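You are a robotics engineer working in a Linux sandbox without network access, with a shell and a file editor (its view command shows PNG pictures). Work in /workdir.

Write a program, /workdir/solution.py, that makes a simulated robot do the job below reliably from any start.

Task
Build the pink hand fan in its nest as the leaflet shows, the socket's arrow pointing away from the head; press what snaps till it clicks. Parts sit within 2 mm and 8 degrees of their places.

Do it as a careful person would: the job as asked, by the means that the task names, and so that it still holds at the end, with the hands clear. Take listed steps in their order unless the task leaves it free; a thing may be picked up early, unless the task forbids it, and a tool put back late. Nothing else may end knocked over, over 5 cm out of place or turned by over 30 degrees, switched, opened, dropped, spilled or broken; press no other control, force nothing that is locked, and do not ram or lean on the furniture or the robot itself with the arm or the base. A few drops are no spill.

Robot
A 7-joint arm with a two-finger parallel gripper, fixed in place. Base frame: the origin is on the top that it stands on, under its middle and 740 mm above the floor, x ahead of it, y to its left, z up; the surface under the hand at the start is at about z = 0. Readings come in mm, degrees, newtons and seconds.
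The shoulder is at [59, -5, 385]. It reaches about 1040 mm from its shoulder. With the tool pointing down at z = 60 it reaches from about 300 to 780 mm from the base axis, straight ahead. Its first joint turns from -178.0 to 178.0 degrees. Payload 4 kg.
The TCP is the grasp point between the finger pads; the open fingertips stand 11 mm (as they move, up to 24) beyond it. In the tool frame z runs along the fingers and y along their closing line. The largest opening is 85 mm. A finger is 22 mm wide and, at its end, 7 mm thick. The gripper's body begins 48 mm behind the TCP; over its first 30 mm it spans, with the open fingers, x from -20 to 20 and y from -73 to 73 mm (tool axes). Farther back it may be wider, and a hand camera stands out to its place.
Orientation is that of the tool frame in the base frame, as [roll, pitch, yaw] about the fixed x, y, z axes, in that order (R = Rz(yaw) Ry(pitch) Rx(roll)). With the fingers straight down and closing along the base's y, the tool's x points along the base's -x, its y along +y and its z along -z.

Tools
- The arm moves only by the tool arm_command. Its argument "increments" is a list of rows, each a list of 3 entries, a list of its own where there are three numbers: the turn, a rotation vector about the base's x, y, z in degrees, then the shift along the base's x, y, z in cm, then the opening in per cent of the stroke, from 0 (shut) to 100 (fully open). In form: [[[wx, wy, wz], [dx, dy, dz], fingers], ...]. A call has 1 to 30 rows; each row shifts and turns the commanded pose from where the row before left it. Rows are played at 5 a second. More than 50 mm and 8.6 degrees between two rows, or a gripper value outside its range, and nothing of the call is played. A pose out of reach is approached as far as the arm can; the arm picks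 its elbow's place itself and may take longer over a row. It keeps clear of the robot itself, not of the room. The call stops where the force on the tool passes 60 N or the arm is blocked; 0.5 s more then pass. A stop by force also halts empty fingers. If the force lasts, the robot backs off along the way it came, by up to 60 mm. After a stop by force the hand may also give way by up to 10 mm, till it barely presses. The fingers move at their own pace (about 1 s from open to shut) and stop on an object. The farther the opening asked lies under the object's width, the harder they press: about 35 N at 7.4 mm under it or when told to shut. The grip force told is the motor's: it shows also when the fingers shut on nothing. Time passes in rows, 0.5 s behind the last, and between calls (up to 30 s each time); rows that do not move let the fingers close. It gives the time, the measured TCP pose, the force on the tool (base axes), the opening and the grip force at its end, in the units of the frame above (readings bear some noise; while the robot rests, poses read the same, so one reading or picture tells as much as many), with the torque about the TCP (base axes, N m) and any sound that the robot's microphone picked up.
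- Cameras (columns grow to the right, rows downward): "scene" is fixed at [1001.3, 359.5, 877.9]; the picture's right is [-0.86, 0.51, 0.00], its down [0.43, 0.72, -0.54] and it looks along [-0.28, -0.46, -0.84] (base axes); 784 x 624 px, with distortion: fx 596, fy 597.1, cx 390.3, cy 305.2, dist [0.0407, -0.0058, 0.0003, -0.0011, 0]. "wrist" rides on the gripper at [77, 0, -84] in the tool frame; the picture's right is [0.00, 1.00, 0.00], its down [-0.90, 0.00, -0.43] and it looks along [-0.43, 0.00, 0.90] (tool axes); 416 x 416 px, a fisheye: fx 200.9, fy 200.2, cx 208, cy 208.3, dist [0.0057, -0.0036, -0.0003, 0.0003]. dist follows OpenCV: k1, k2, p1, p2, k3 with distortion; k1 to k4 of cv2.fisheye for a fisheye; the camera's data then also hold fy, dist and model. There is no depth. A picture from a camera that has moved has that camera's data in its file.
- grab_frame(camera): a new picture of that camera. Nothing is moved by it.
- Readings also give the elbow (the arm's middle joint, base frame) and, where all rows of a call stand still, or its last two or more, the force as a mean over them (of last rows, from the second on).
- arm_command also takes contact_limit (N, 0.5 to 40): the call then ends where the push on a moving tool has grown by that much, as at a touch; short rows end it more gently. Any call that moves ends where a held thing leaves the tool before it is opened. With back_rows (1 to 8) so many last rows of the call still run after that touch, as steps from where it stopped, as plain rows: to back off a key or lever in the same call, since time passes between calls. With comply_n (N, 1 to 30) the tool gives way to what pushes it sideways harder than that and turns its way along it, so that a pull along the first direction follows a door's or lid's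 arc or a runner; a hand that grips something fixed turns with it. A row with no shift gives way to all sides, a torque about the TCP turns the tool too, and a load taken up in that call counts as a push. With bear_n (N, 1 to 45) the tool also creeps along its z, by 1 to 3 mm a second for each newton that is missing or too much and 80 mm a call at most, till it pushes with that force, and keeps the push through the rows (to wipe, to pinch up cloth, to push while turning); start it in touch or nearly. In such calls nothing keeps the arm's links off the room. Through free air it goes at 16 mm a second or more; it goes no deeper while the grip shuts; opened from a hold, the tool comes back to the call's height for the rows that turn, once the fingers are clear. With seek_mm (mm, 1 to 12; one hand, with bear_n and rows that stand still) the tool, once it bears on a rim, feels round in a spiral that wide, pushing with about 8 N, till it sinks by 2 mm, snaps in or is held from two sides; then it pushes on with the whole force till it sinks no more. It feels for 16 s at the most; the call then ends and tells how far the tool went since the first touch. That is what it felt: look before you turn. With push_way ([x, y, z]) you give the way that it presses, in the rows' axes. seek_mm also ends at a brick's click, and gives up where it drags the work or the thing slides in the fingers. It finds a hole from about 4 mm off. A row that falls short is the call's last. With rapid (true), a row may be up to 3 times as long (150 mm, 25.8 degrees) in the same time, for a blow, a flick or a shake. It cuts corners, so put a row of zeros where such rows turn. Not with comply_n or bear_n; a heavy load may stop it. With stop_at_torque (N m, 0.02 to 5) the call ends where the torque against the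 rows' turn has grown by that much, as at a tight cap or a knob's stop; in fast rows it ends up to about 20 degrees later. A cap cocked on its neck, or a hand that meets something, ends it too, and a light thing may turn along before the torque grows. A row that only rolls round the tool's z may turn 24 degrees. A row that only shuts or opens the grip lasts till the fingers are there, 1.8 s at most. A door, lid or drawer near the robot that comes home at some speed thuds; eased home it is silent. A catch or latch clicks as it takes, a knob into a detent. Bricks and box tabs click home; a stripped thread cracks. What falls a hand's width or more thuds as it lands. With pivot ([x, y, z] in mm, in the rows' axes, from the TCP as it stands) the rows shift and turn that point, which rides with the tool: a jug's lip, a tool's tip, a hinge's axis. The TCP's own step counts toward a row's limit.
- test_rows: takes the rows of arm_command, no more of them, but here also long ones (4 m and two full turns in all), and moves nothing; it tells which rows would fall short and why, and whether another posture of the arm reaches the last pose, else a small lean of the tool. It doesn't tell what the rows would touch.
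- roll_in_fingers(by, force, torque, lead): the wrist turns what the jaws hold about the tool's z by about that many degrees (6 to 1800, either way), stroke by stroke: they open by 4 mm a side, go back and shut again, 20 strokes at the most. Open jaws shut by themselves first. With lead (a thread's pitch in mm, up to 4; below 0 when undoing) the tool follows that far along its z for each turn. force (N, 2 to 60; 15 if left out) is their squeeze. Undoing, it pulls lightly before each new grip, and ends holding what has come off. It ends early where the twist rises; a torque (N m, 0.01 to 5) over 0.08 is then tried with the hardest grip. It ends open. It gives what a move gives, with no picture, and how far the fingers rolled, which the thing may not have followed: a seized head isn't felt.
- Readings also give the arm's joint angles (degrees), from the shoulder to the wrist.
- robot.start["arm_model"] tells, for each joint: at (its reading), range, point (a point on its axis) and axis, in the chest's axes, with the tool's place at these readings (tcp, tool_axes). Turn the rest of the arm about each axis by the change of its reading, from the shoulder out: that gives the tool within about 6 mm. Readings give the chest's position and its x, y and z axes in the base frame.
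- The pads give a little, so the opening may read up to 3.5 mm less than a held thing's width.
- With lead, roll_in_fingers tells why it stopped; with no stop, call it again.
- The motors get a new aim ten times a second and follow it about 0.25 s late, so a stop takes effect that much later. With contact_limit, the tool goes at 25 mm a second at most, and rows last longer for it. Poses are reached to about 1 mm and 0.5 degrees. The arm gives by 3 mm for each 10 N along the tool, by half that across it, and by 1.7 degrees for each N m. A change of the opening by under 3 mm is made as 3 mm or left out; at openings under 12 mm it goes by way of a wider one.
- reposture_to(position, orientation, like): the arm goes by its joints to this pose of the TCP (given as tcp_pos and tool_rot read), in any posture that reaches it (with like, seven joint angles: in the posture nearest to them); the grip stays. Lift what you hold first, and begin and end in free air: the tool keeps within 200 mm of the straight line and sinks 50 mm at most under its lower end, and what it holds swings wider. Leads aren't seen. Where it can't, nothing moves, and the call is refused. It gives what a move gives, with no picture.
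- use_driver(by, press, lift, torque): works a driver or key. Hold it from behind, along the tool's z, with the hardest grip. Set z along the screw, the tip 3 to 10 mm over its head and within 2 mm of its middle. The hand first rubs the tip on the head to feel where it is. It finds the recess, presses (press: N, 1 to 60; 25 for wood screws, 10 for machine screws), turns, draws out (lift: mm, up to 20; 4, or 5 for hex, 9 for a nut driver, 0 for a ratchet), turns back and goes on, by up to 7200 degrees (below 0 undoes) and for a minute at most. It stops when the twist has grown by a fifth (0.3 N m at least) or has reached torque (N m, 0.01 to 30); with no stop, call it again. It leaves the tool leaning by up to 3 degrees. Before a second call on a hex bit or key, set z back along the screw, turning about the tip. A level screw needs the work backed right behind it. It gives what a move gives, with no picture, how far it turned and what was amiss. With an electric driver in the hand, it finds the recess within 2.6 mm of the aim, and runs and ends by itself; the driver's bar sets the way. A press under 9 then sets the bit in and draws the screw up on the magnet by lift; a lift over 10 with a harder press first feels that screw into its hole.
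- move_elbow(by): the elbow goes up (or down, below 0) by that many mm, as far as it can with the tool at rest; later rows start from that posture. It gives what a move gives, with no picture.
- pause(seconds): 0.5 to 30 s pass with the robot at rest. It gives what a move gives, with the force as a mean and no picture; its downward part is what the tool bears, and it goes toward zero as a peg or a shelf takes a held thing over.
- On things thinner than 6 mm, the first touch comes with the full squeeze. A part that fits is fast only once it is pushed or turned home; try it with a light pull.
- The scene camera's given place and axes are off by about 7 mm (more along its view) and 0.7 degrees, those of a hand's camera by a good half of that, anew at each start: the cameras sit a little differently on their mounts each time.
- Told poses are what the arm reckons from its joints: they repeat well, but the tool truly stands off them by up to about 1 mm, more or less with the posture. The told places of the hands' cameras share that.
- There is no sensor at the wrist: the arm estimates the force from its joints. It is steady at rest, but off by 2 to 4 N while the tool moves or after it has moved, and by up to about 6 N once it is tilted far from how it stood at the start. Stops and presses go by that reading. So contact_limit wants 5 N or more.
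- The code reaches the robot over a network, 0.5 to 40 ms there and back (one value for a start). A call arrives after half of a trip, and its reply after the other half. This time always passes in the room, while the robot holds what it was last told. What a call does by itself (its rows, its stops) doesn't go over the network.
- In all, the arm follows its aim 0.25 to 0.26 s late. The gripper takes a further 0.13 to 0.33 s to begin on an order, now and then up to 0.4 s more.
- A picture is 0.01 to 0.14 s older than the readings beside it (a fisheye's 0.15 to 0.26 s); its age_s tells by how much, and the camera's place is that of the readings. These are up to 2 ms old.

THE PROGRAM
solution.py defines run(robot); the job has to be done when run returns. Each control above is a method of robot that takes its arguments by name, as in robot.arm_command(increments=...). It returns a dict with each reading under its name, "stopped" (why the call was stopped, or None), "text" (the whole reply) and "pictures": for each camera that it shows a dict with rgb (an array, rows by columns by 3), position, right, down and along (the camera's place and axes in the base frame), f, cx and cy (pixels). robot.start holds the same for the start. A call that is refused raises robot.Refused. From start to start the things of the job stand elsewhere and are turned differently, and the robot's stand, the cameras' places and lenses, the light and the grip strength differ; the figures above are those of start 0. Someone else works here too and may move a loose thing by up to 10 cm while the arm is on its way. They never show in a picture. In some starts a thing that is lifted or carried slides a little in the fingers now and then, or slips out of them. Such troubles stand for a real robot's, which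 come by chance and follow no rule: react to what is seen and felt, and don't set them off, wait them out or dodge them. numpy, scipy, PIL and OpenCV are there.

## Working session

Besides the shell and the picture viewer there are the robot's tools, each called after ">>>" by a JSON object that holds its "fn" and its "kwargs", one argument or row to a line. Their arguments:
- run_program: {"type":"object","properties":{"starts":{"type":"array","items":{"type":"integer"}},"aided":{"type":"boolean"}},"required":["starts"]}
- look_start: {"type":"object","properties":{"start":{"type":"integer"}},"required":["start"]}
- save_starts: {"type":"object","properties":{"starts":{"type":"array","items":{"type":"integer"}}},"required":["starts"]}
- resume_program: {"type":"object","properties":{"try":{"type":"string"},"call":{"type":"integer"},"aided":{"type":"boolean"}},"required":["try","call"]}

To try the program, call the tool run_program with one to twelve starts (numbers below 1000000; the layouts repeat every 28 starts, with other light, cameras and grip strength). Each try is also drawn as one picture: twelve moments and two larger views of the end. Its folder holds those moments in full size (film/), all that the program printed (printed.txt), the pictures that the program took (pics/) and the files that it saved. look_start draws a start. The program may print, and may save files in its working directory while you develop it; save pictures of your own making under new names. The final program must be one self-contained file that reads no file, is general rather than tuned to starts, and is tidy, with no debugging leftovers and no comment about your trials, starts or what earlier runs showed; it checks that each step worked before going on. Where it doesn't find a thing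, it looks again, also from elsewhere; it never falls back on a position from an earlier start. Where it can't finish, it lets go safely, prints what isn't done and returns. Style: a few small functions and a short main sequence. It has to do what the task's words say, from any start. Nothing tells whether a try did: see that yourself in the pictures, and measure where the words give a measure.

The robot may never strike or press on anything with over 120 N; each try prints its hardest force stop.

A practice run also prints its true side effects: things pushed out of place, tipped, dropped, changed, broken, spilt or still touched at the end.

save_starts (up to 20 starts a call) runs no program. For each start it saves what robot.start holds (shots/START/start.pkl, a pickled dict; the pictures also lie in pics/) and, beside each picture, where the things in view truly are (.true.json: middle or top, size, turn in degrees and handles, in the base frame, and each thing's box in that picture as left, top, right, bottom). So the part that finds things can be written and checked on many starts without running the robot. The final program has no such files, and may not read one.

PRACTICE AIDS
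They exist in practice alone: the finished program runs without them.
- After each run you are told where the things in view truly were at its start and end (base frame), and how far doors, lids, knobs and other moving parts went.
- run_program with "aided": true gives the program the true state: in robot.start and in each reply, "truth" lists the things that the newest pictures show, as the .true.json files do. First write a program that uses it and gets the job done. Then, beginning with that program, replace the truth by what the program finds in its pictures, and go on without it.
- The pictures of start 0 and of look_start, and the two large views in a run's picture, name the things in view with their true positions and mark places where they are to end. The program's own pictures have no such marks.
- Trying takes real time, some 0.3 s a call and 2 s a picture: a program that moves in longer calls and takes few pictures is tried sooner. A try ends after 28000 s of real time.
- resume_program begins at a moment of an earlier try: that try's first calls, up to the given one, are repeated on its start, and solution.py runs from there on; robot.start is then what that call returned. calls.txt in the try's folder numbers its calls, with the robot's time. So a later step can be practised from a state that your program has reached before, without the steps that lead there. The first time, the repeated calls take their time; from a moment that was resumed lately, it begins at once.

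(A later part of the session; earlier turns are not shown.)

View /workdir/v/a.png

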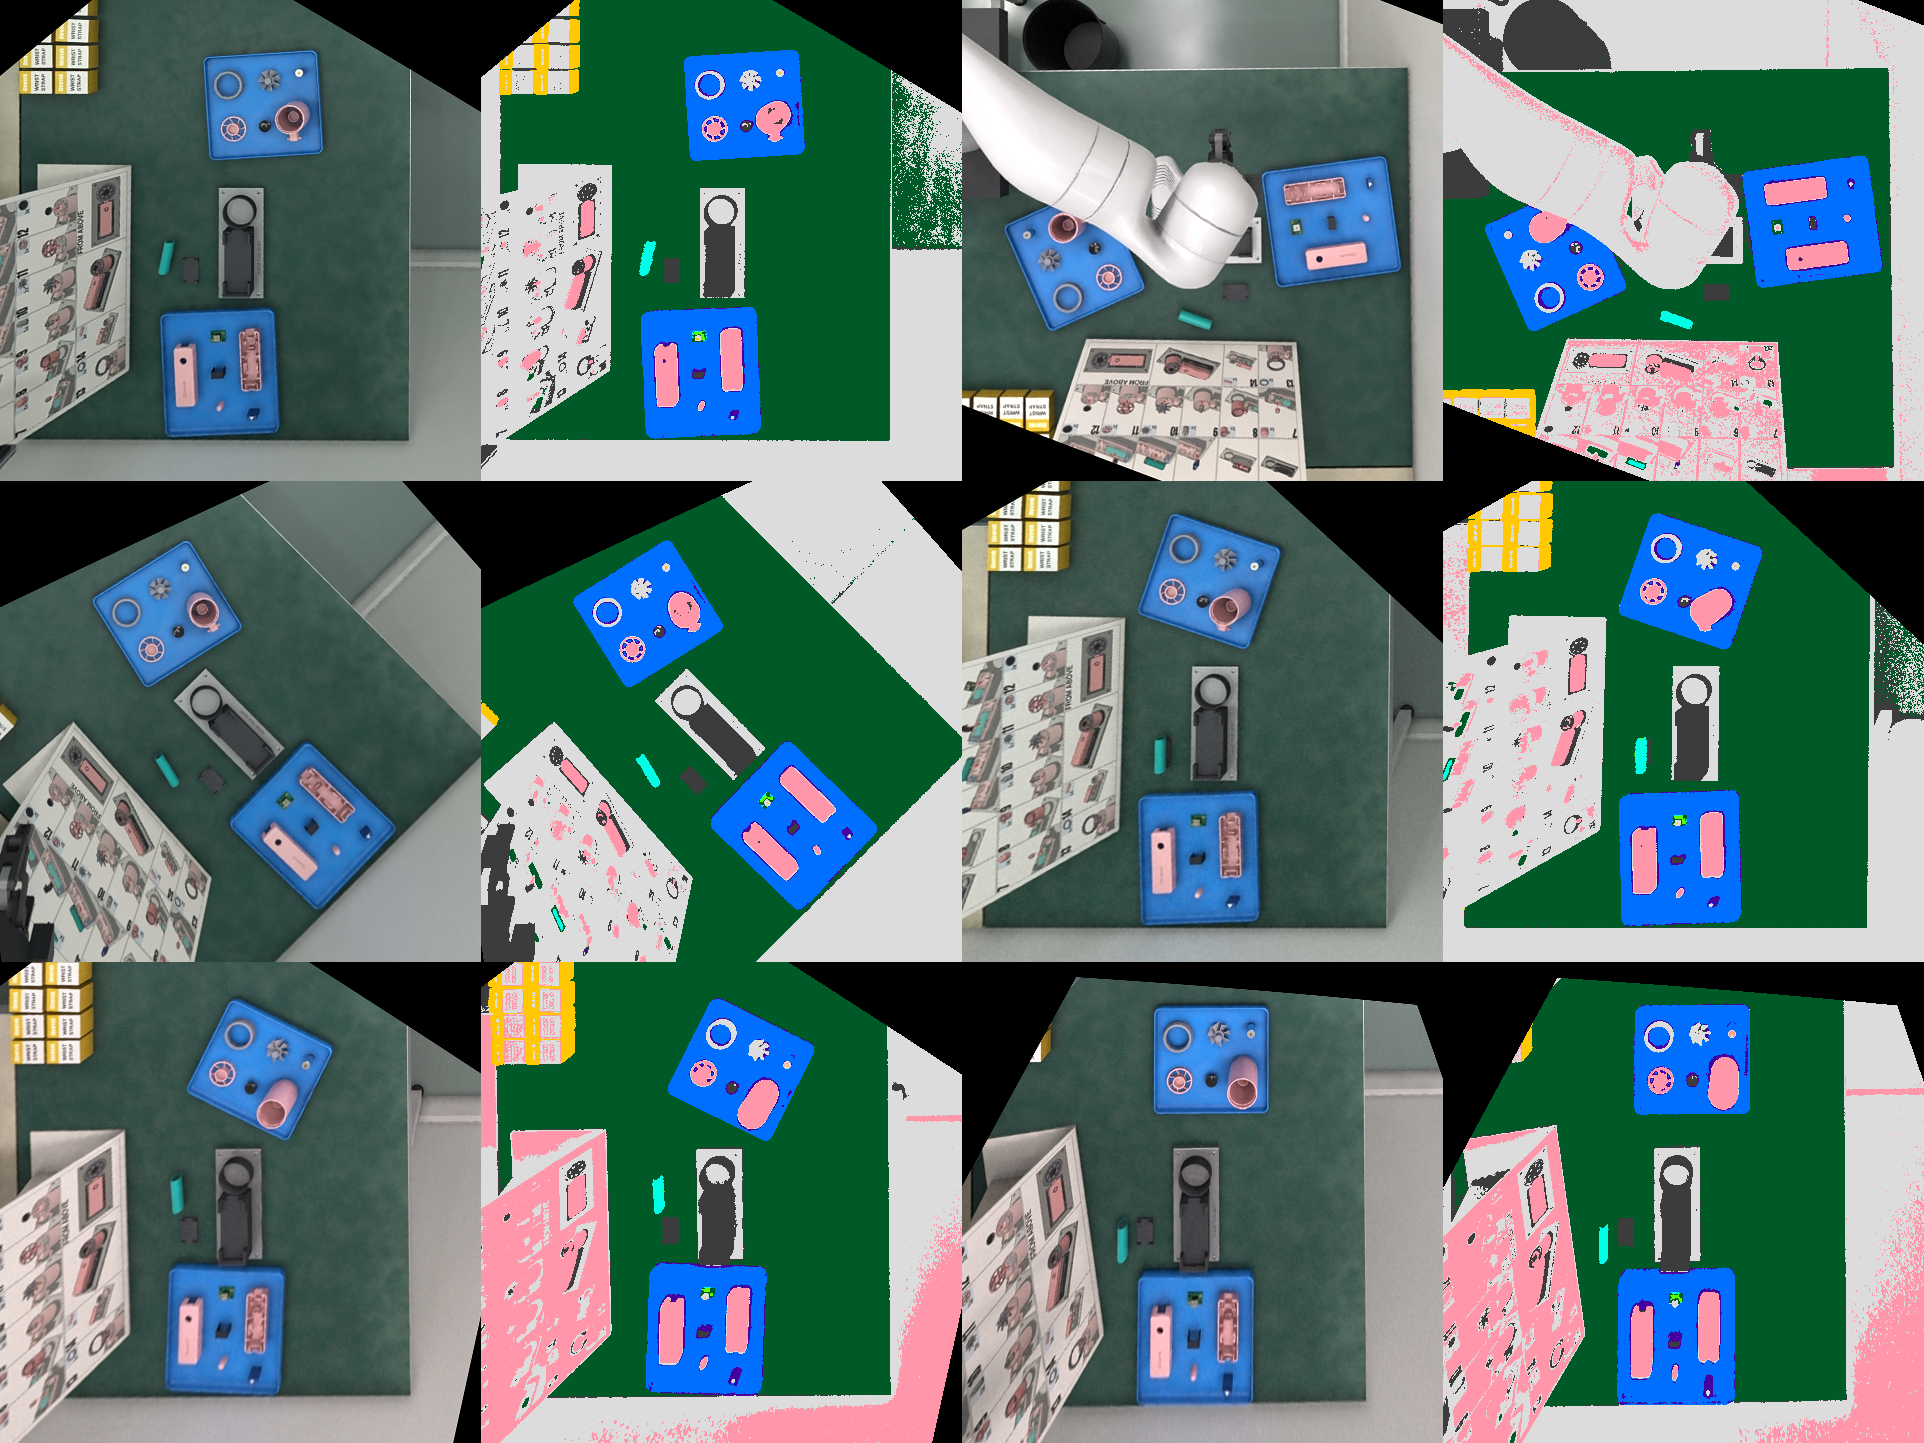

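```bash
cd /workdir; ls; ls dev runs; wc dev/main.py; cat dev/main.py
```

```text
dev
pics
runs
shots
solution.py
start0
v
dev:
base.py
c1.py
c10.py
c11.py
c12.py
c13.py
c2.py
c3.py
c4.py
c5.py
c6.py
c7.py
c8.py
c9.py
dbg.py
e1.py
e2.py
e3.py
e4.py
e5.py
e6.py
e7.py
e8.py
e9.py
exp.py
fit.py
main.py
mont.py
off.py
sheet.py
t1.py
vis.py

runs:
002_start1
004_start0
005_start0
006_start0
007_start0
008_start0
009_start0
010_start0
011_start0
012_start0
013_start0
014_start0
015_start0
  746  4555 36597 dev/main.py
"""Builds the hand fan in its nest, in the order of the leaflet.

Lengths are in mm, angles in degrees. A part's own frame has its origin under its middle, x towards
the fan's head and z up; the nest's frame is that of the seated handle shell, at table height.
A pose of a thing is [x, y, z, yaw]. A pose of the hand is [x, y, z, yaw, lean], taken at the TCP:
yaw is the side on which the camera rides, and a positive lean lowers the camera.
"""
from dataclasses import dataclass
from itertools import product

import cv2
import numpy as np
from scipy.optimize import least_squares
from scipy.spatial.transform import Rotation as Rot

SHOULDER = np.array([60.0, 0.0, 385.0])
WRIST_TO_TCP = 309.5
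WRIST_RANGE = (252.0, 724.0)   # distances from shoulder to wrist at which the arm works well
STROKE = 85.0
CAMERA_AHEAD = 77.0            # from the TCP along the tool's x
TRAY_FLOOR = 4.0
LOOK_Z = 90.0                  # TCP height at which open fingertips clear the whole fan
CARRY_Z = 78.0                 # height of a carried part's underside
HEAD_X = 96.5                  # from the middle of the shell to the axis of the head


class Failed(Exception):
    """A step did not work."""


# ---------------------------------------------------------------- shapes and parts

def disc(r, x=0.0):
    a = np.linspace(0, 2 * np.pi, 48, endpoint=False)
    return np.stack([x + r * np.cos(a), r * np.sin(a)], 1)


def box(length, width, x=0.0, y=0.0, r=0.0):
    a = np.radians(np.linspace(0, 90, 7) + 90 * np.arange(4)[:, None])
    corners = np.array([[1, 1], [-1, 1], [-1, -1], [1, -1]]) * [length / 2 - r, width / 2 - r]
    return (corners[:, None] + r * np.stack([np.cos(a), np.sin(a)], -1)).reshape(-1, 2) + [x, y]


def edge(shape, top, foot=None, hole=False, where=None):
    """Points on a wall's outline as rows of x, y, normal x, normal y, top z and foot z."""
    ring = np.vstack([shape, shape[:1]])
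    run = np.r_[0, np.cumsum(np.linalg.norm(np.diff(ring, axis=0), axis=1))]
    n = int(np.clip(run[-1] / 1.5, 32, 160))

    def at(s):
        return np.stack([np.interp(s, run, c) for c in ring.T], 1)

    s = (np.arange(n) + 0.5) * run[-1] / n
    along = at(s + 0.6) - at(s - 0.6)
    size = np.linalg.norm(along, axis=1)
    normal = along[:, ::-1] / size[:, None] * ([-1, 1] if hole else [1, -1])
    rows = np.column_stack([at(s), normal, np.full(n, top), np.full(n, top if foot is None else foot)])
    return rows[(size > 1.17) & (True if where is None else where(*at(s).T))]


def cell_edge():
    rows = edge(box(65, 18), 9)
    bulge = np.sqrt(np.maximum(81 - rows[:, 1] ** 2, 0))
    rows[:, 4:] += bulge[:, None] * [1, -1]
    return rows


@dataclass(eq=False)
class Part:
    name: str
    colour: str
    shape: np.ndarray       # outline from above
    top: float              # height of that outline
    edges: list             # outlines for the fine fit
    width: float = 0.0      # between the fingers
    grip: float = 0.0       # height of the fingertips when it is held for fitting
    low: float = 0.0        # the lowest that the fingertips may go beside it
    seat: tuple = ()        # x and z of its origin in the nest
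    height: float = 0.0
    period: int = 0         # it looks the same after this turn; 0 if it is round
    spots: tuple = ()       # patches of another colour: (shape, colour)
    marks: tuple = ()       # bright points that show which way it faces
    around: str = 'tray table'
    snaps: bool = False
    slide: float = 0.0      # the way that it sinks by itself, where the fingers can't follow
    lean: float = 0.0       # the most that the hand may lean while fitting it
    turn: int = 15          # the most that the fingers may stand askew when fetching it
    plumb: bool = False     # it is best seen from straight above


HANDLE = box(120, 40, r=6)
NEST = Part('nest', 'grey', box(220, 90, 31.5), 12, period=360, around='table tray',
            spots=((box(130, 54), 'black'),),
            edges=[edge(box(220, 90, 31.5), 8, where=lambda x, y: x > -55),
                   edge(disc(28.4, HEAD_X), 19, 8, hole=True),
                   edge(box(200, 52), 25, 8, where=lambda x, y: abs(x) < 33)])
SHELL = Part('handle shell', 'pink', HANDLE, 13, width=40, grip=3, low=1.5, seat=(0, 25), height=13,
             period=360, lean=20, spots=((disc(7, 34), 'pink'), (disc(7, -34), 'pink')),
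             marks=[(x, s * y, 12) for x, y in ((-36, 14.5), (9, 16.5)) for s in (-1, 1)],
             edges=[edge(HANDLE, 13, where=lambda x, y: abs(y) > 10)])
BLOCK = Part('socket block', 'navy', box(8, 20), 19, width=20, grip=13.5, low=3, seat=(-53.3, 26.5),
             height=19, period=360, spots=((box(6, 9), None),), marks=[(2.3, -2.5, 19), (2.3, 2.5, 19)],
             edges=[edge(box(8, 20), 19, 0)])
CELL = Part('battery cell', 'teal', box(65, 18), 9, width=17.7, grip=7, low=4, seat=(-13.5, 26.3),
            height=18, period=180, around='tray table black', slide=5, edges=[cell_edge()])
CLIP = Part('cell clip', 'black', box(14, 24), 15, width=24, grip=8.5, low=3, seat=(-13.6, 32.5),
            height=15, period=180, snaps=True, edges=[edge(box(14, 24), 15, 13.5)])
BOARD = Part('switch board', 'green', box(23, 31), 1.6, width=12, grip=4.5, low=3, seat=(34.2, 34.3),
             height=11, period=180, spots=((box(19, 15), None),),
             edges=[edge(box(23, 31), 1.6, 0), edge(box(12, 12), 8)])
BUTTON = Part('button cap', 'pink', disc(6), 9.5, width=11.7, grip=4, low=2, seat=(34.2, 41.5),
              height=11, snaps=True, edges=[edge(disc(6), 9.5, 0)])
HOUSING = Part('head housing', 'pink', disc(27.9), 54, width=55, grip=41, low=39.5, seat=(HEAD_X, 8),
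               height=54, lean=12, turn=90, plumb=True, spots=((disc(17), None),),
               marks=[(x, y, 37.5) for x in (-44, -41, -38) for y in np.arange(-8, 8.5)],
               edges=[edge(disc(27.9), 54), edge(box(40, 16, -30), 37.5, where=lambda x, y: abs(x + 37) < 3)])
MOTOR = Part('motor', 'grey', disc(7.7), 22, width=15.8, grip=18, low=8, seat=(HEAD_X, 25.7), height=29,
             turn=90, plumb=True, slide=1.7, spots=((disc(3), None),), edges=[edge(disc(7.7), 22)])
IMPELLER = Part('impeller', 'grey', disc(21), 9, width=13.5, grip=12.5, low=11.5, seat=(HEAD_X, 40),
                height=17, turn=90, plumb=True, snaps=True, spots=((disc(9), 'grey'),),
                edges=[edge(disc(6.1), 17)])
GRILLE = Part('front grille', 'pink', disc(12.4), 8, width=24.2, grip=4.9, low=4.5, seat=(HEAD_X, 58),
              height=8, turn=90, plumb=True, edges=[edge(disc(25.4), 4, 0), edge(disc(12.4), 8)])
CAP = Part('display cap', 'black', disc(12), 7, width=23.8, grip=4.7, low=2, seat=(HEAD_X, 61), height=8,
           turn=90, plumb=True, snaps=True, edges=[edge(disc(12), 7, 4)])
RING = Part('front ring', 'grey', disc(30), 9, width=59.3, grip=3, low=1.5, seat=(HEAD_X, 58.5), height=10,
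            turn=90, plumb=True, snaps=True, spots=((disc(22), 'tray table'),),
            edges=[edge(disc(29.8), 8, 0), edge(disc(23), 10, hole=True)])
COVER = Part('handle cover', 'pink', HANDLE, 16, width=40, grip=8, low=6.5, seat=(0, 33), height=18,
             period=360, lean=12, snaps=True, spots=((disc(6, 34.2), 'black navy tray table'),),
             edges=[edge(HANDLE, 14, 5), edge(disc(7, 34.2), 18, hole=True)])
STEPS = [SHELL, BLOCK, CELL, CLIP, BOARD, BUTTON, HOUSING, MOTOR, IMPELLER, GRILLE, CAP, RING, COVER]

TABLE = np.array([60.0, 85.0, 77.0])
COLOURS = {
    'table': [TABLE, (40, 60, 55), (80, 108, 98)],
    'tray': [(48, 114, 182), (75, 135, 205), (105, 155, 220), (28, 85, 140)],
    'pink': [(245, 190, 192), (200, 150, 153), (120, 85, 87), (128, 100, 118), (60, 38, 41), (225, 205, 208)],
    'navy': [(42, 72, 128), (20, 43, 90), (62, 90, 150)],
    'teal': [(45, 160, 152), (25, 125, 118)],
    'green': [(55, 110, 65), (34, 78, 47)],
    'black': [(64, 66, 69), (36, 37, 39)],
    'grey': [(145, 149, 157), (102, 109, 123), (122, 128, 126), (215, 220, 222)],
    'brass': [(215, 180, 70), (150, 130, 80)],
}


def wrap(angle, period=360):
    return (angle + period / 2) % period - period / 2


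def turned(points, yaw):
    """Points turned about the z axis."""
    points = np.array(points, float)
    c, s = np.cos(np.radians(yaw)), np.sin(np.radians(yaw))
    points[..., :2] = points[..., :2] @ [[c, s], [-s, c]]
    return points


def placed(points, pose):
    return turned(points, pose[3]) + pose[:3]


def hand_rotation(yaw, lean):
    return Rot.from_euler('xyz', [180, lean, yaw], degrees=True)


def tip_length(gap):
    """How far the fingertips stand beyond the TCP."""
    return np.interp(gap, [12.5, 26, 42.2, 53, 64.4, 75, 85], [23.8, 23.6, 21.9, 20.1, 17.5, 14.5, 10.8])


# ---------------------------------------------------------------- seeing

def colour_features(rgb):
    r, g, b = np.log(np.moveaxis(np.asarray(rgb, np.float32), -1, 0) + 12)
    return np.stack([r - g, 1.3 * (b - g), 0.45 * g], -1)


PALETTE = colour_features([c for shades in COLOURS.values() for c in shades])
PALETTE_NAMES = np.array([name for name, shades in COLOURS.items() for _ in shades])


def white_balance(rgb):
    """Gains that bring the green table top to its known colour."""
    pixels = cv2.blur(rgb, (3, 3)).reshape(-1, 3).astype(float)
    r, g, b = pixels.T
    return TABLE / np.median(pixels[(g > 1.15 * r) & (g < 2 * r) & (g > 0.98 * b) & (g < 1.5 * b) & (g > 25)], 0)


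class View:
    """A picture, the camera that took it and, for the wrist camera, the hand that is in its way."""

    def __init__(self, picture, reading=None, mount=np.zeros(6), gains=None):
        self.picture, self.reading = picture, reading
        self.gains = white_balance(picture['rgb']) if gains is None else gains
        self.rgb = (picture['rgb'] * self.gains).astype(np.float32)
        self.given = Rot.from_matrix(np.array([picture[k] for k in ('right', 'down', 'along')], float).T)
        self.remount(mount)

    def remount(self, mount):
        """Corrects the camera's place by a turn and a shift in its own axes."""
        self.origin = self.picture['position'] + self.given.apply(mount[3:])
        self.axes = (self.given * Rot.from_rotvec(mount[:3], degrees=True)).as_matrix()

    def project(self, points):
        x, y, z = np.moveaxis((points - self.origin) @ self.axes, -1, 0)
        p, k = self.picture, self.picture['dist']
        if p['model'] == 'fisheye':
            r = np.hypot(x, y) + 1e-9
            t = np.arctan2(r, z)
            scale = t * np.polyval([*k[3::-1], 1], t * t) / r
        else:
            z = np.maximum(z, 0.7 * np.hypot(x, y))
            scale = np.polyval([k[1], k[0], 1], (x * x + y * y) / z ** 2) / z
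        return np.stack([p['cx'] + p['f'] * x * scale, p['cy'] + p['fy'] * y * scale], -1)

    def shows(self, points):
        """Which points are in the picture and not behind the fingers."""
        h, w = self.rgb.shape[:2]
        off = self.project(points) - [w / 2, h / 2]
        if self.reading is None:
            return np.all(abs(off) < [w / 2 - 2, h / 2 - 2], -1)
        seen = np.linalg.norm(off, axis=-1) < w / 2 - 4
        tool = Rot.from_euler('xyz', self.reading['tool_rot'], degrees=True).as_matrix()
        eye, ray = (self.origin - self.reading['tcp_pos']) @ tool, (points - self.origin) @ tool
        gap = self.reading['finger_gap']
        for face in (11, -11):
            share = (face - eye[0]) / np.minimum(ray[..., 0], -1e-6)
            _, y, z = np.moveaxis(eye + np.minimum(share, 1)[..., None] * ray, -1, 0)
            seen &= (share > 1) | (z > tip_length(gap) + 3) | ((abs(y) < gap / 2 - 2) & (z > -30))
        return seen

    def sample(self, pixels):
        pixels = pixels.astype(np.float32)
        return cv2.remap(self.rgb, pixels[..., 0], pixels[..., 1], cv2.INTER_CUBIC).clip(0)

    def colours(self, points):
        """The names of the colours at a grid of points."""
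        features = colour_features(self.sample(self.project(points)))
        nearest = np.argmax(features @ PALETTE.T - 0.5 * (PALETTE ** 2).sum(1), -1)
        return np.where(self.shows(points), PALETTE_NAMES[nearest], '')


def grid(centre, z, half, step):
    a = np.arange(-int(half / step), int(half / step) + 1) * step
    return np.stack(np.broadcast_arrays(centre[0] + a, centre[1] + a[:, None], z), -1)


def stencil(part, yaw, sweep, step):
    """Masks of a part from above, each with the colours that belong there. Its walls show along sweep."""
    half = int((np.linalg.norm(part.shape, axis=1).max() + np.linalg.norm(sweep) + 6) / step)

    def fill(points, grow=0):
        mask = np.zeros((2 * half + 1,) * 2, np.uint8)
        cv2.fillConvexPoly(mask, cv2.convexHull(np.int32((points / step + half) * 16)), 1, shift=4)
        kernel = cv2.getStructuringElement(cv2.MORPH_ELLIPSE, (2 * abs(grow) + 1,) * 2)
        return (cv2.dilate if grow > 0 else cv2.erode)(mask, kernel) > 0

    shape = turned(part.shape, yaw)
    whole, body = np.vstack([shape, shape + sweep]), fill(shape, -1)
    masks = [(fill(whole, 4) & ~fill(whole, 1), part.around)]
    for spot, colour in part.spots:
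        body &= ~fill(turned(spot, yaw))
        if colour:
            masks.append((fill(turned(spot, yaw), -1), colour))
    return half, masks + [(body, part.colour)]


def match(view, part, centre, radius, step=1.0):
    """The likeliest pose of an upright part within radius of centre, and its score from 0 to 1."""
    z = TRAY_FLOOR / 2 + part.top
    sweep = part.top * (view.origin[:2] - centre[:2]) / view.origin[2]
    half = stencil(part, 0, sweep, step)[0]
    points = grid(centre, z, radius + half * step, step)
    names = view.colours(points)
    best, maps = (0.0, None), {}
    if not (names == part.colour).any():
        return best
    for yaw in range(0, max(part.period, 1), 6 if half * step > 45 else 10):
        score = 1.0
        for mask, colour in stencil(part, yaw, sweep, step)[1]:
            if colour not in maps:
                maps[colour] = np.isin(names, colour.split()).astype(np.float32)
            score = score * cv2.matchTemplate(maps[colour], np.float32(mask / mask.sum()), cv2.TM_CCORR)
        score = cv2.blur(score, (3, 3))
        i, j = np.unravel_index(score.argmax(), score.shape)
        if score[i, j] > best[0]:
            best = score[i, j], np.array([*points[i + half, j + half, :2], 0, yaw])
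    return best


def edge_points(view, rows, pose):
    """The outline as this view sees it: a wall that faces the camera ends at its foot."""
    points = placed(rows[:, [0, 1, 4]], pose)
< truncated lines 353-498 >
...ack of what the arm was last told, as rows are relative."""

    def __init__(self, robot):
        self.robot, self.reading = robot, robot.start
        self.gap = robot.start['finger_gap']
        self.mount, self.gains = np.zeros(6), None
        self.resync()

    @property
    def tcp(self):
        return np.array(self.reading['tcp_pos'], float)

    @property
    def rotation(self):
        return Rot.from_euler('xyz', self.reading['tool_rot'], degrees=True)

    @property
    def tip(self):
        return self.tcp + self.rotation.apply([0, 0, tip_length(self.reading['finger_gap'])])

    def resync(self):
        self.aim, self.aim_rotation, self.moves = self.tcp, self.rotation, 1
        _, lean, yaw = self.reading['tool_rot']
        wrist = bearing(self.tcp) + self.reading['joint angles'][6]
        self.pose = np.array([*self.tcp, wrist + wrap(yaw - wrist), lean])

    def rows_to(self, goal, step):
        goal = np.array(goal, float)
        goal[3] = bearing(goal) + wrap(goal[3] - bearing(goal))
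        way = goal - self.pose
        count = int(np.ceil(max(np.linalg.norm(way[:3]) / step, np.linalg.norm(way[3:]) / 7.5, 1)))
        for pose in np.linspace(self.pose, goal, count + 1)[1:]:
            rotation = hand_rotation(*pose[3:])
            turn = (rotation * self.aim_rotation.inv()).as_rotvec(degrees=True)
            yield [turn.tolist(), ((pose[:3] - self.aim) / 10).tolist(), self.opening]
            self.aim, self.aim_rotation = pose[:3], rotation
        self.pose = goal

    @property
    def opening(self):
        return float(np.clip(100 * self.gap / STROKE, 0, 100))

    def move(self, *path, step=40.0, rest=0, **options):
        """Plays a path of hand poses and finger gaps. Returns False if it was stopped on the way."""
        rows, still = [], [[0, 0, 0], [0, 0, 0]]
        for item in path:
            if np.ndim(item):
                rows += self.rows_to(item, step)
            else:
                self.gap = item
                rows.append(still + [self.opening])
        rows += [still + [self.opening]] * rest
        for i in range(0, len(rows), 30):
            self.reading = self.robot.arm_command(increments=rows[i:i + 30], **options)
            if self.reading['stopped'] or 'out of reach' in self.reading['text']:
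                self.resync()
                return False
        if any(np.ndim(item) for item in path):
            self.moves = min(self.moves + 1, 6)
            self.aim = self.aim + (self.tcp - self.aim) / self.moves
            slip = (self.rotation * self.aim_rotation.inv()).as_rotvec()
            self.aim_rotation = Rot.from_rotvec(slip / self.moves) * self.aim_rotation
        return True

    def travel(self, goal, height=LOOK_Z, gap=None, rest=3):
        """Goes up, across at that height or more, and down to goal."""
        height = max(height, goal[2], self.pose[2])
        path = [raised(self.pose, to=height)] if height > self.pose[2] + 2 else []
        path += [] if gap is None else [gap]
        path += [raised(goal, to=height)] + ([goal] if goal[2] < height else [])
        return self.move(*path, rest=rest)

    def touch(self, goal, force):
        """Goes slowly to goal till it meets that force. Returns whether something clicked."""
        self.move(goal, step=4, contact_limit=force)
        return any(word in self.reading['text'].partition('heard')[2] for word in ('snap', 'click'))

    def unwind(self, yaw):
        """Takes the posture with the elbow up and the wrist least twisted."""
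        turn = bearing(self.tcp)
        self.reading = self.robot.reposture_to(position=self.tcp.tolist(), orientation=[180, 0, wrap(yaw)],
                                               like=[turn, 40, 0, 80, 0, 60, wrap(yaw - turn)])
        self.resync()

    def look(self):
        view = View(self.robot.grab_frame(camera='wrist')['pictures']['wrist'], self.reading, self.mount, self.gains)
        self.gains = view.gains
        return view

    def look_at(self, point, yaw, z=LOOK_Z, lean=0, setback=CAMERA_AHEAD):
        """A picture with open fingers from above point, or from as near to there as the arm gets."""
        goal = np.array([*(point[:2] - turned([setback, 0], yaw)), z, yaw, lean])
        inward = np.array([*turned([-5, 0], bearing(goal)), 0, 0, 0])
        while not reachable(goal):
            goal += inward if np.linalg.norm(goal[:2]) > 500 else -inward
        if not self.travel(goal, gap=STROKE):
            raise Failed('the hand was stopped on its way: ' + str(self.reading['stopped']))
        return self.look()


# ---------------------------------------------------------------- the job

class Builder:
    def __init__(self, robot):
        self.robot, self.arm = robot, Arm(robot)
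        self.trays, self.overviews = [], []
        self.nest = self.handle = self.head = None   # the frames in which the seats are given
        self.lie = 0.0                               # the yaw of the last part taken that has one

    def find_nest(self):
        """Finds the nest and the trays, and calibrates the wrist camera on the nest."""
        arm, pictures = self.arm, self.robot.start['pictures']
        scene = View(pictures['scene'])
        self.trays = find_trays(scene)
        note('trays', self.trays)
        if not self.trays:
            raise Failed('no tray was found')
        arm.move(raised(arm.pose, to=380))
        middle = np.mean(self.trays, 0)
        view = arm.look_at(middle, arm.pose[3], 380, setback=-CAMERA_AHEAD * 0)
        score, pose = match(view, NEST, middle, 250, 3)
        note('nest', score, pose)
        if score < 0.3:
            raise Failed('the nest was not found')
        arm.look_at(pose, arm.pose[3], 330, setback=0) if False else None
        arm.unwind(pose[3])
        views = []
        for x, turn, z, lean in ((70, 0, 135, 0), (130, 0, 90, 0), (70, -70, 90, 0), (90, 45, 90, 0), (90, 0, 90, 20)):
            yaw = pose[3] + turn * np.sign(wrap(pose[3] - bearing(pose)))
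            views.append(arm.look_at(placed([x, 0, 0], pose), yaw, z, lean))
            if len(views) == 1:
                pose = refine(views, NEST, match(views[0], NEST, pose, 40, 1.5)[1], (0, 1, 2, 3), reaches=(10, 6, 3))[0]
                pose[2] = 0
        self.nest, arm.mount, share = refine(views, NEST, pose, mount=arm.mount, reaches=(12, 8, 5, 3, 2, 1.5))
        note('calibrated', self.nest, arm.mount, share)
        if share < 0.6:
            raise Failed('the nest could not be measured')
        self.handle = self.head = self.nest
        self.lie = self.nest[3]

    def survey(self):
        places = sorted([*self.trays, self.nest[:2]], key=lambda p: -turned(p, -self.nest[3])[0])
        self.overviews = [self.arm.look_at(place, self.nest[3], 150, setback=65) for place in places]

    def inspect(self, part, guess):
        """Looks closely at the place where a part should be. Returns its pose, or None."""
        for _ in range(3):
            setback = CAMERA_AHEAD if part.plumb else 0
            guess = np.array([*guess[:2], TRAY_FLOOR, self.lie + wrap(guess[3] - self.lie, 180) * bool(part.period)])
            yaw, lean = stance(part, guess, setback)
            view = self.arm.look_at(guess, yaw, LOOK_Z + 10 * (part is HOUSING), lean, setback + 24 * np.sin(np.radians(-lean)))
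            pose = locate(view, part, guess, 35, self.lie)
            if pose is None or np.linalg.norm(pose[:2] - guess[:2]) < 15:
                return pose
            guess = pose

    def find(self, part, hint=None):
        pose = None if hint is None else self.inspect(part, hint)
        for attempt in range(3):
            if pose is not None:
                break
            if attempt or not self.overviews:
                self.survey()
            for guess in candidates(self.overviews, part):
                pose = self.inspect(part, guess)
                if pose is not None:
                    break
        if pose is None:
            raise Failed(f'the {part.name} was not found')
        if part.period or part.marks:
            self.lie = pose[3]
        return pose

    def holds(self, part):
        return abs(self.arm.reading['finger_gap'] - part.width) < 2.5

    def grasp(self, part, pose, yaw, lean, height):
        """Grips a part with the fingertips at that height on it. Returns the true height, or None."""
        arm = self.arm
        hand = hand_at(pose[:3] + [0, 0, height], yaw, lean, part.width)
        above = raised(hand, part.height - height + 5)
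        arm.move(raised(hand, to=arm.pose[2]), part.width + 12, above)
        arm.touch(hand, 8)
        if arm.tcp[2] < hand[2] + 2:
            arm.move(0, rest=1)
            note('grasp', part.name, arm.tcp - hand[:3], arm.reading['finger_gap'], arm.reading['ft_force'])
            if abs(arm.reading['finger_gap'] - part.width) < (2.5 if yaw == pose[3] else 4):
                return arm.tip[2] - pose[2]
        arm.move(part.width + 12, raised(arm.pose, to=LOOK_Z))

    def carry(self, part, hand, height, clear):
        """Carries the held part to clear mm above the hand pose. Returns whether it is still held."""
        arm = self.arm
        top = CARRY_Z + height + tip_length(part.width)
        arm.move(raised(arm.pose, 12), step=12)
        arm.travel(raised(hand, clear), top)
        note('carried', part.name, arm.reading['stopped'], arm.reading['finger_gap'])
        return arm.reading['finger_gap'] > part.width - 2.5

    def let_go(self, part):
        self.arm.move(part.width + 4, raised(self.arm.pose, 15), raised(self.arm.pose, to=max(LOOK_Z, self.arm.pose[2] + 25)), step=20)

    def free_place(self, view, part, pose):
        """A place on the part's tray with room around it, where the hand can stand upright."""
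        points = grid(pose, TRAY_FLOOR, 200, 2)
        room = 2 * cv2.distanceTransform(np.uint8(view.colours(points) == 'tray'), cv2.DIST_L2, 5)
        value = np.minimum(room, part.width / 2 + 32) - 0.03 * np.linalg.norm(points[..., :2] - pose[:2], axis=-1)
        out = np.linalg.norm(points[..., :2] - SHOULDER[:2], axis=-1)
        value[(out > WRIST_RANGE[1] - 15) | (out < WRIST_RANGE[0] + 25)] = -99
        best = np.unravel_index(value.argmax(), value.shape)
        note('free place', points[best], room[best])
        return np.array([*points[best], pose[3]])

    def fetch(self, part, pose, yaw, lean):
        """Brings a part that only a leaning hand reaches to a place within upright reach."""
        tray = min(self.overviews, key=lambda view: np.linalg.norm(view.origin[:2] - pose[:2]))
        place = self.free_place(tray, part, pose)
        height = self.grasp(part, pose, yaw, lean, part.low + 1 + 11 * abs(np.sin(np.radians(lean))))
        if height is None:
            return pose
        hand = hand_at(place[:3] + [0, 0, height], yaw, lean, part.width)
        if self.carry(part, hand, height, 6):
            self.arm.touch(raised(hand, -3), 6)
            self.let_go(part)
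        return place

    def seat(self, part):
        frame = self.head if part.seat[0] == HEAD_X else self.handle
        return np.array([*placed([part.seat[0], 0, part.seat[1]], frame), frame[3]])

    def insert(self, part, hand):
        """Lowers the held part into its seat. Returns whether it went in and whether it clicked."""
        arm = self.arm
        for shift in ((0, 0), (1.2, 0), (-1.2, 0), (0, 1.2), (0, -1.2)):
            goal = hand + [*turned(shift, self.nest[3]), 0, 0, 0]
            if any(shift):
                arm.move(raised(arm.pose, 4), raised(goal, to=arm.pose[2] + 4), step=4)
            clicked = arm.touch(raised(goal, 0 if part.slide else -5), 7)
            note('touch', part.name, arm.tcp - hand[:3], clicked)
            if part.snaps or arm.tcp[2] > hand[2] + 1.5:
                clicked |= arm.touch(raised(goal, 0 if part.slide else -15), 22 if part.snaps else 12)
                note('push', part.name, arm.tcp - hand[:3], clicked)
            if clicked or arm.tcp[2] < hand[2] + 1.5:
                return True, clicked
        return False, False

    def press(self, part, force):
        """Presses on the seated part with the fingertips. Returns whether it clicked, and how high it stands."""
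        arm, seat = self.arm, self.seat(part)
        gap = {RING: 48, HOUSING: 48, GRILLE: 16}.get(part, 0)
        hand = hand_at(seat[:3] + [0, 0, part.height], arm.pose[3], 0, gap)
        arm.travel(raised(hand, 10), hand[2] + 20, gap, 0)
        clicked = arm.touch(raised(hand, -15), force)
        proud = arm.tcp[2] - hand[2]
        note('press', part.name, clicked, proud)
        arm.move(raised(arm.pose, 25))
        return clicked, proud

    def fit(self, part):
        arm, hint = self.arm, None
        for _ in range(5):
            pose = hint = self.find(part, hint)
            yaw, lean = stance(part, pose)
            if abs(lean) > part.lean or (part.period and abs(wrap(yaw - pose[3], 180)) > 1):
                hint = self.fetch(part, pose, yaw, lean)
                continue
            height = self.grasp(part, pose, yaw, lean, max(part.grip, part.low + 11 * abs(np.sin(np.radians(lean)))))
            if height is None:
                continue
            seat = self.seat(part)
            hand = hand_at(seat[:3] + [0, 0, height + part.slide], seat[3] + yaw - pose[3], lean, part.width)
            if not self.carry(part, hand, height, {HOUSING: 17, MOTOR: 13, COVER: 22, BLOCK: 15, CLIP: 16}.get(part, 12)):
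                continue
            note('held', part, arm.look(), height)
            seated, clicked = self.insert(part, hand)
            self.let_go(part)
            if not seated:
                raise Failed(f'the {part.name} did not go in')
            if part.snaps and not clicked and not self.press(part, 35)[0]:
                raise Failed(f'the {part.name} did not click')
            self.check(part)
            return
        raise Failed(f'the {part.name} could not be taken')

    def check(self, part):
        seat = self.seat(part)
        view = self.arm.look_at(seat, seat[3], LOOK_Z + (10 if seat[2] + part.height > 55 else 0), setback=CAMERA_AHEAD if part.plumb else 20)
        pose, _, share = refine([view], part, seat, (0, 1, 3) if part.period else (0, 1), reaches=(3, 2, 1.5))
        note('check', part.name, turned(pose - seat, -seat[3]), share)
        if part is SHELL:
            self.handle = np.array([*pose[:2], 0, pose[3]])
        if part is HOUSING:
            self.head = np.array([*(pose[:2] - turned([HEAD_X, 0], pose[3])), 0, pose[3]])


def run(robot):
    builder, todo = Builder(robot), list(STEPS)
    try:
        builder.find_nest()
        while todo:
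            builder.fit(todo[0])
            todo.pop(0)
        print('The fan is built.')
    except (Failed, robot.Refused) as trouble:
        print(f'Not done, as {trouble}. Still to fit: ' + ', '.join(part.name for part in todo))
    builder.arm.move(raised(builder.arm.pose, to=200))
```

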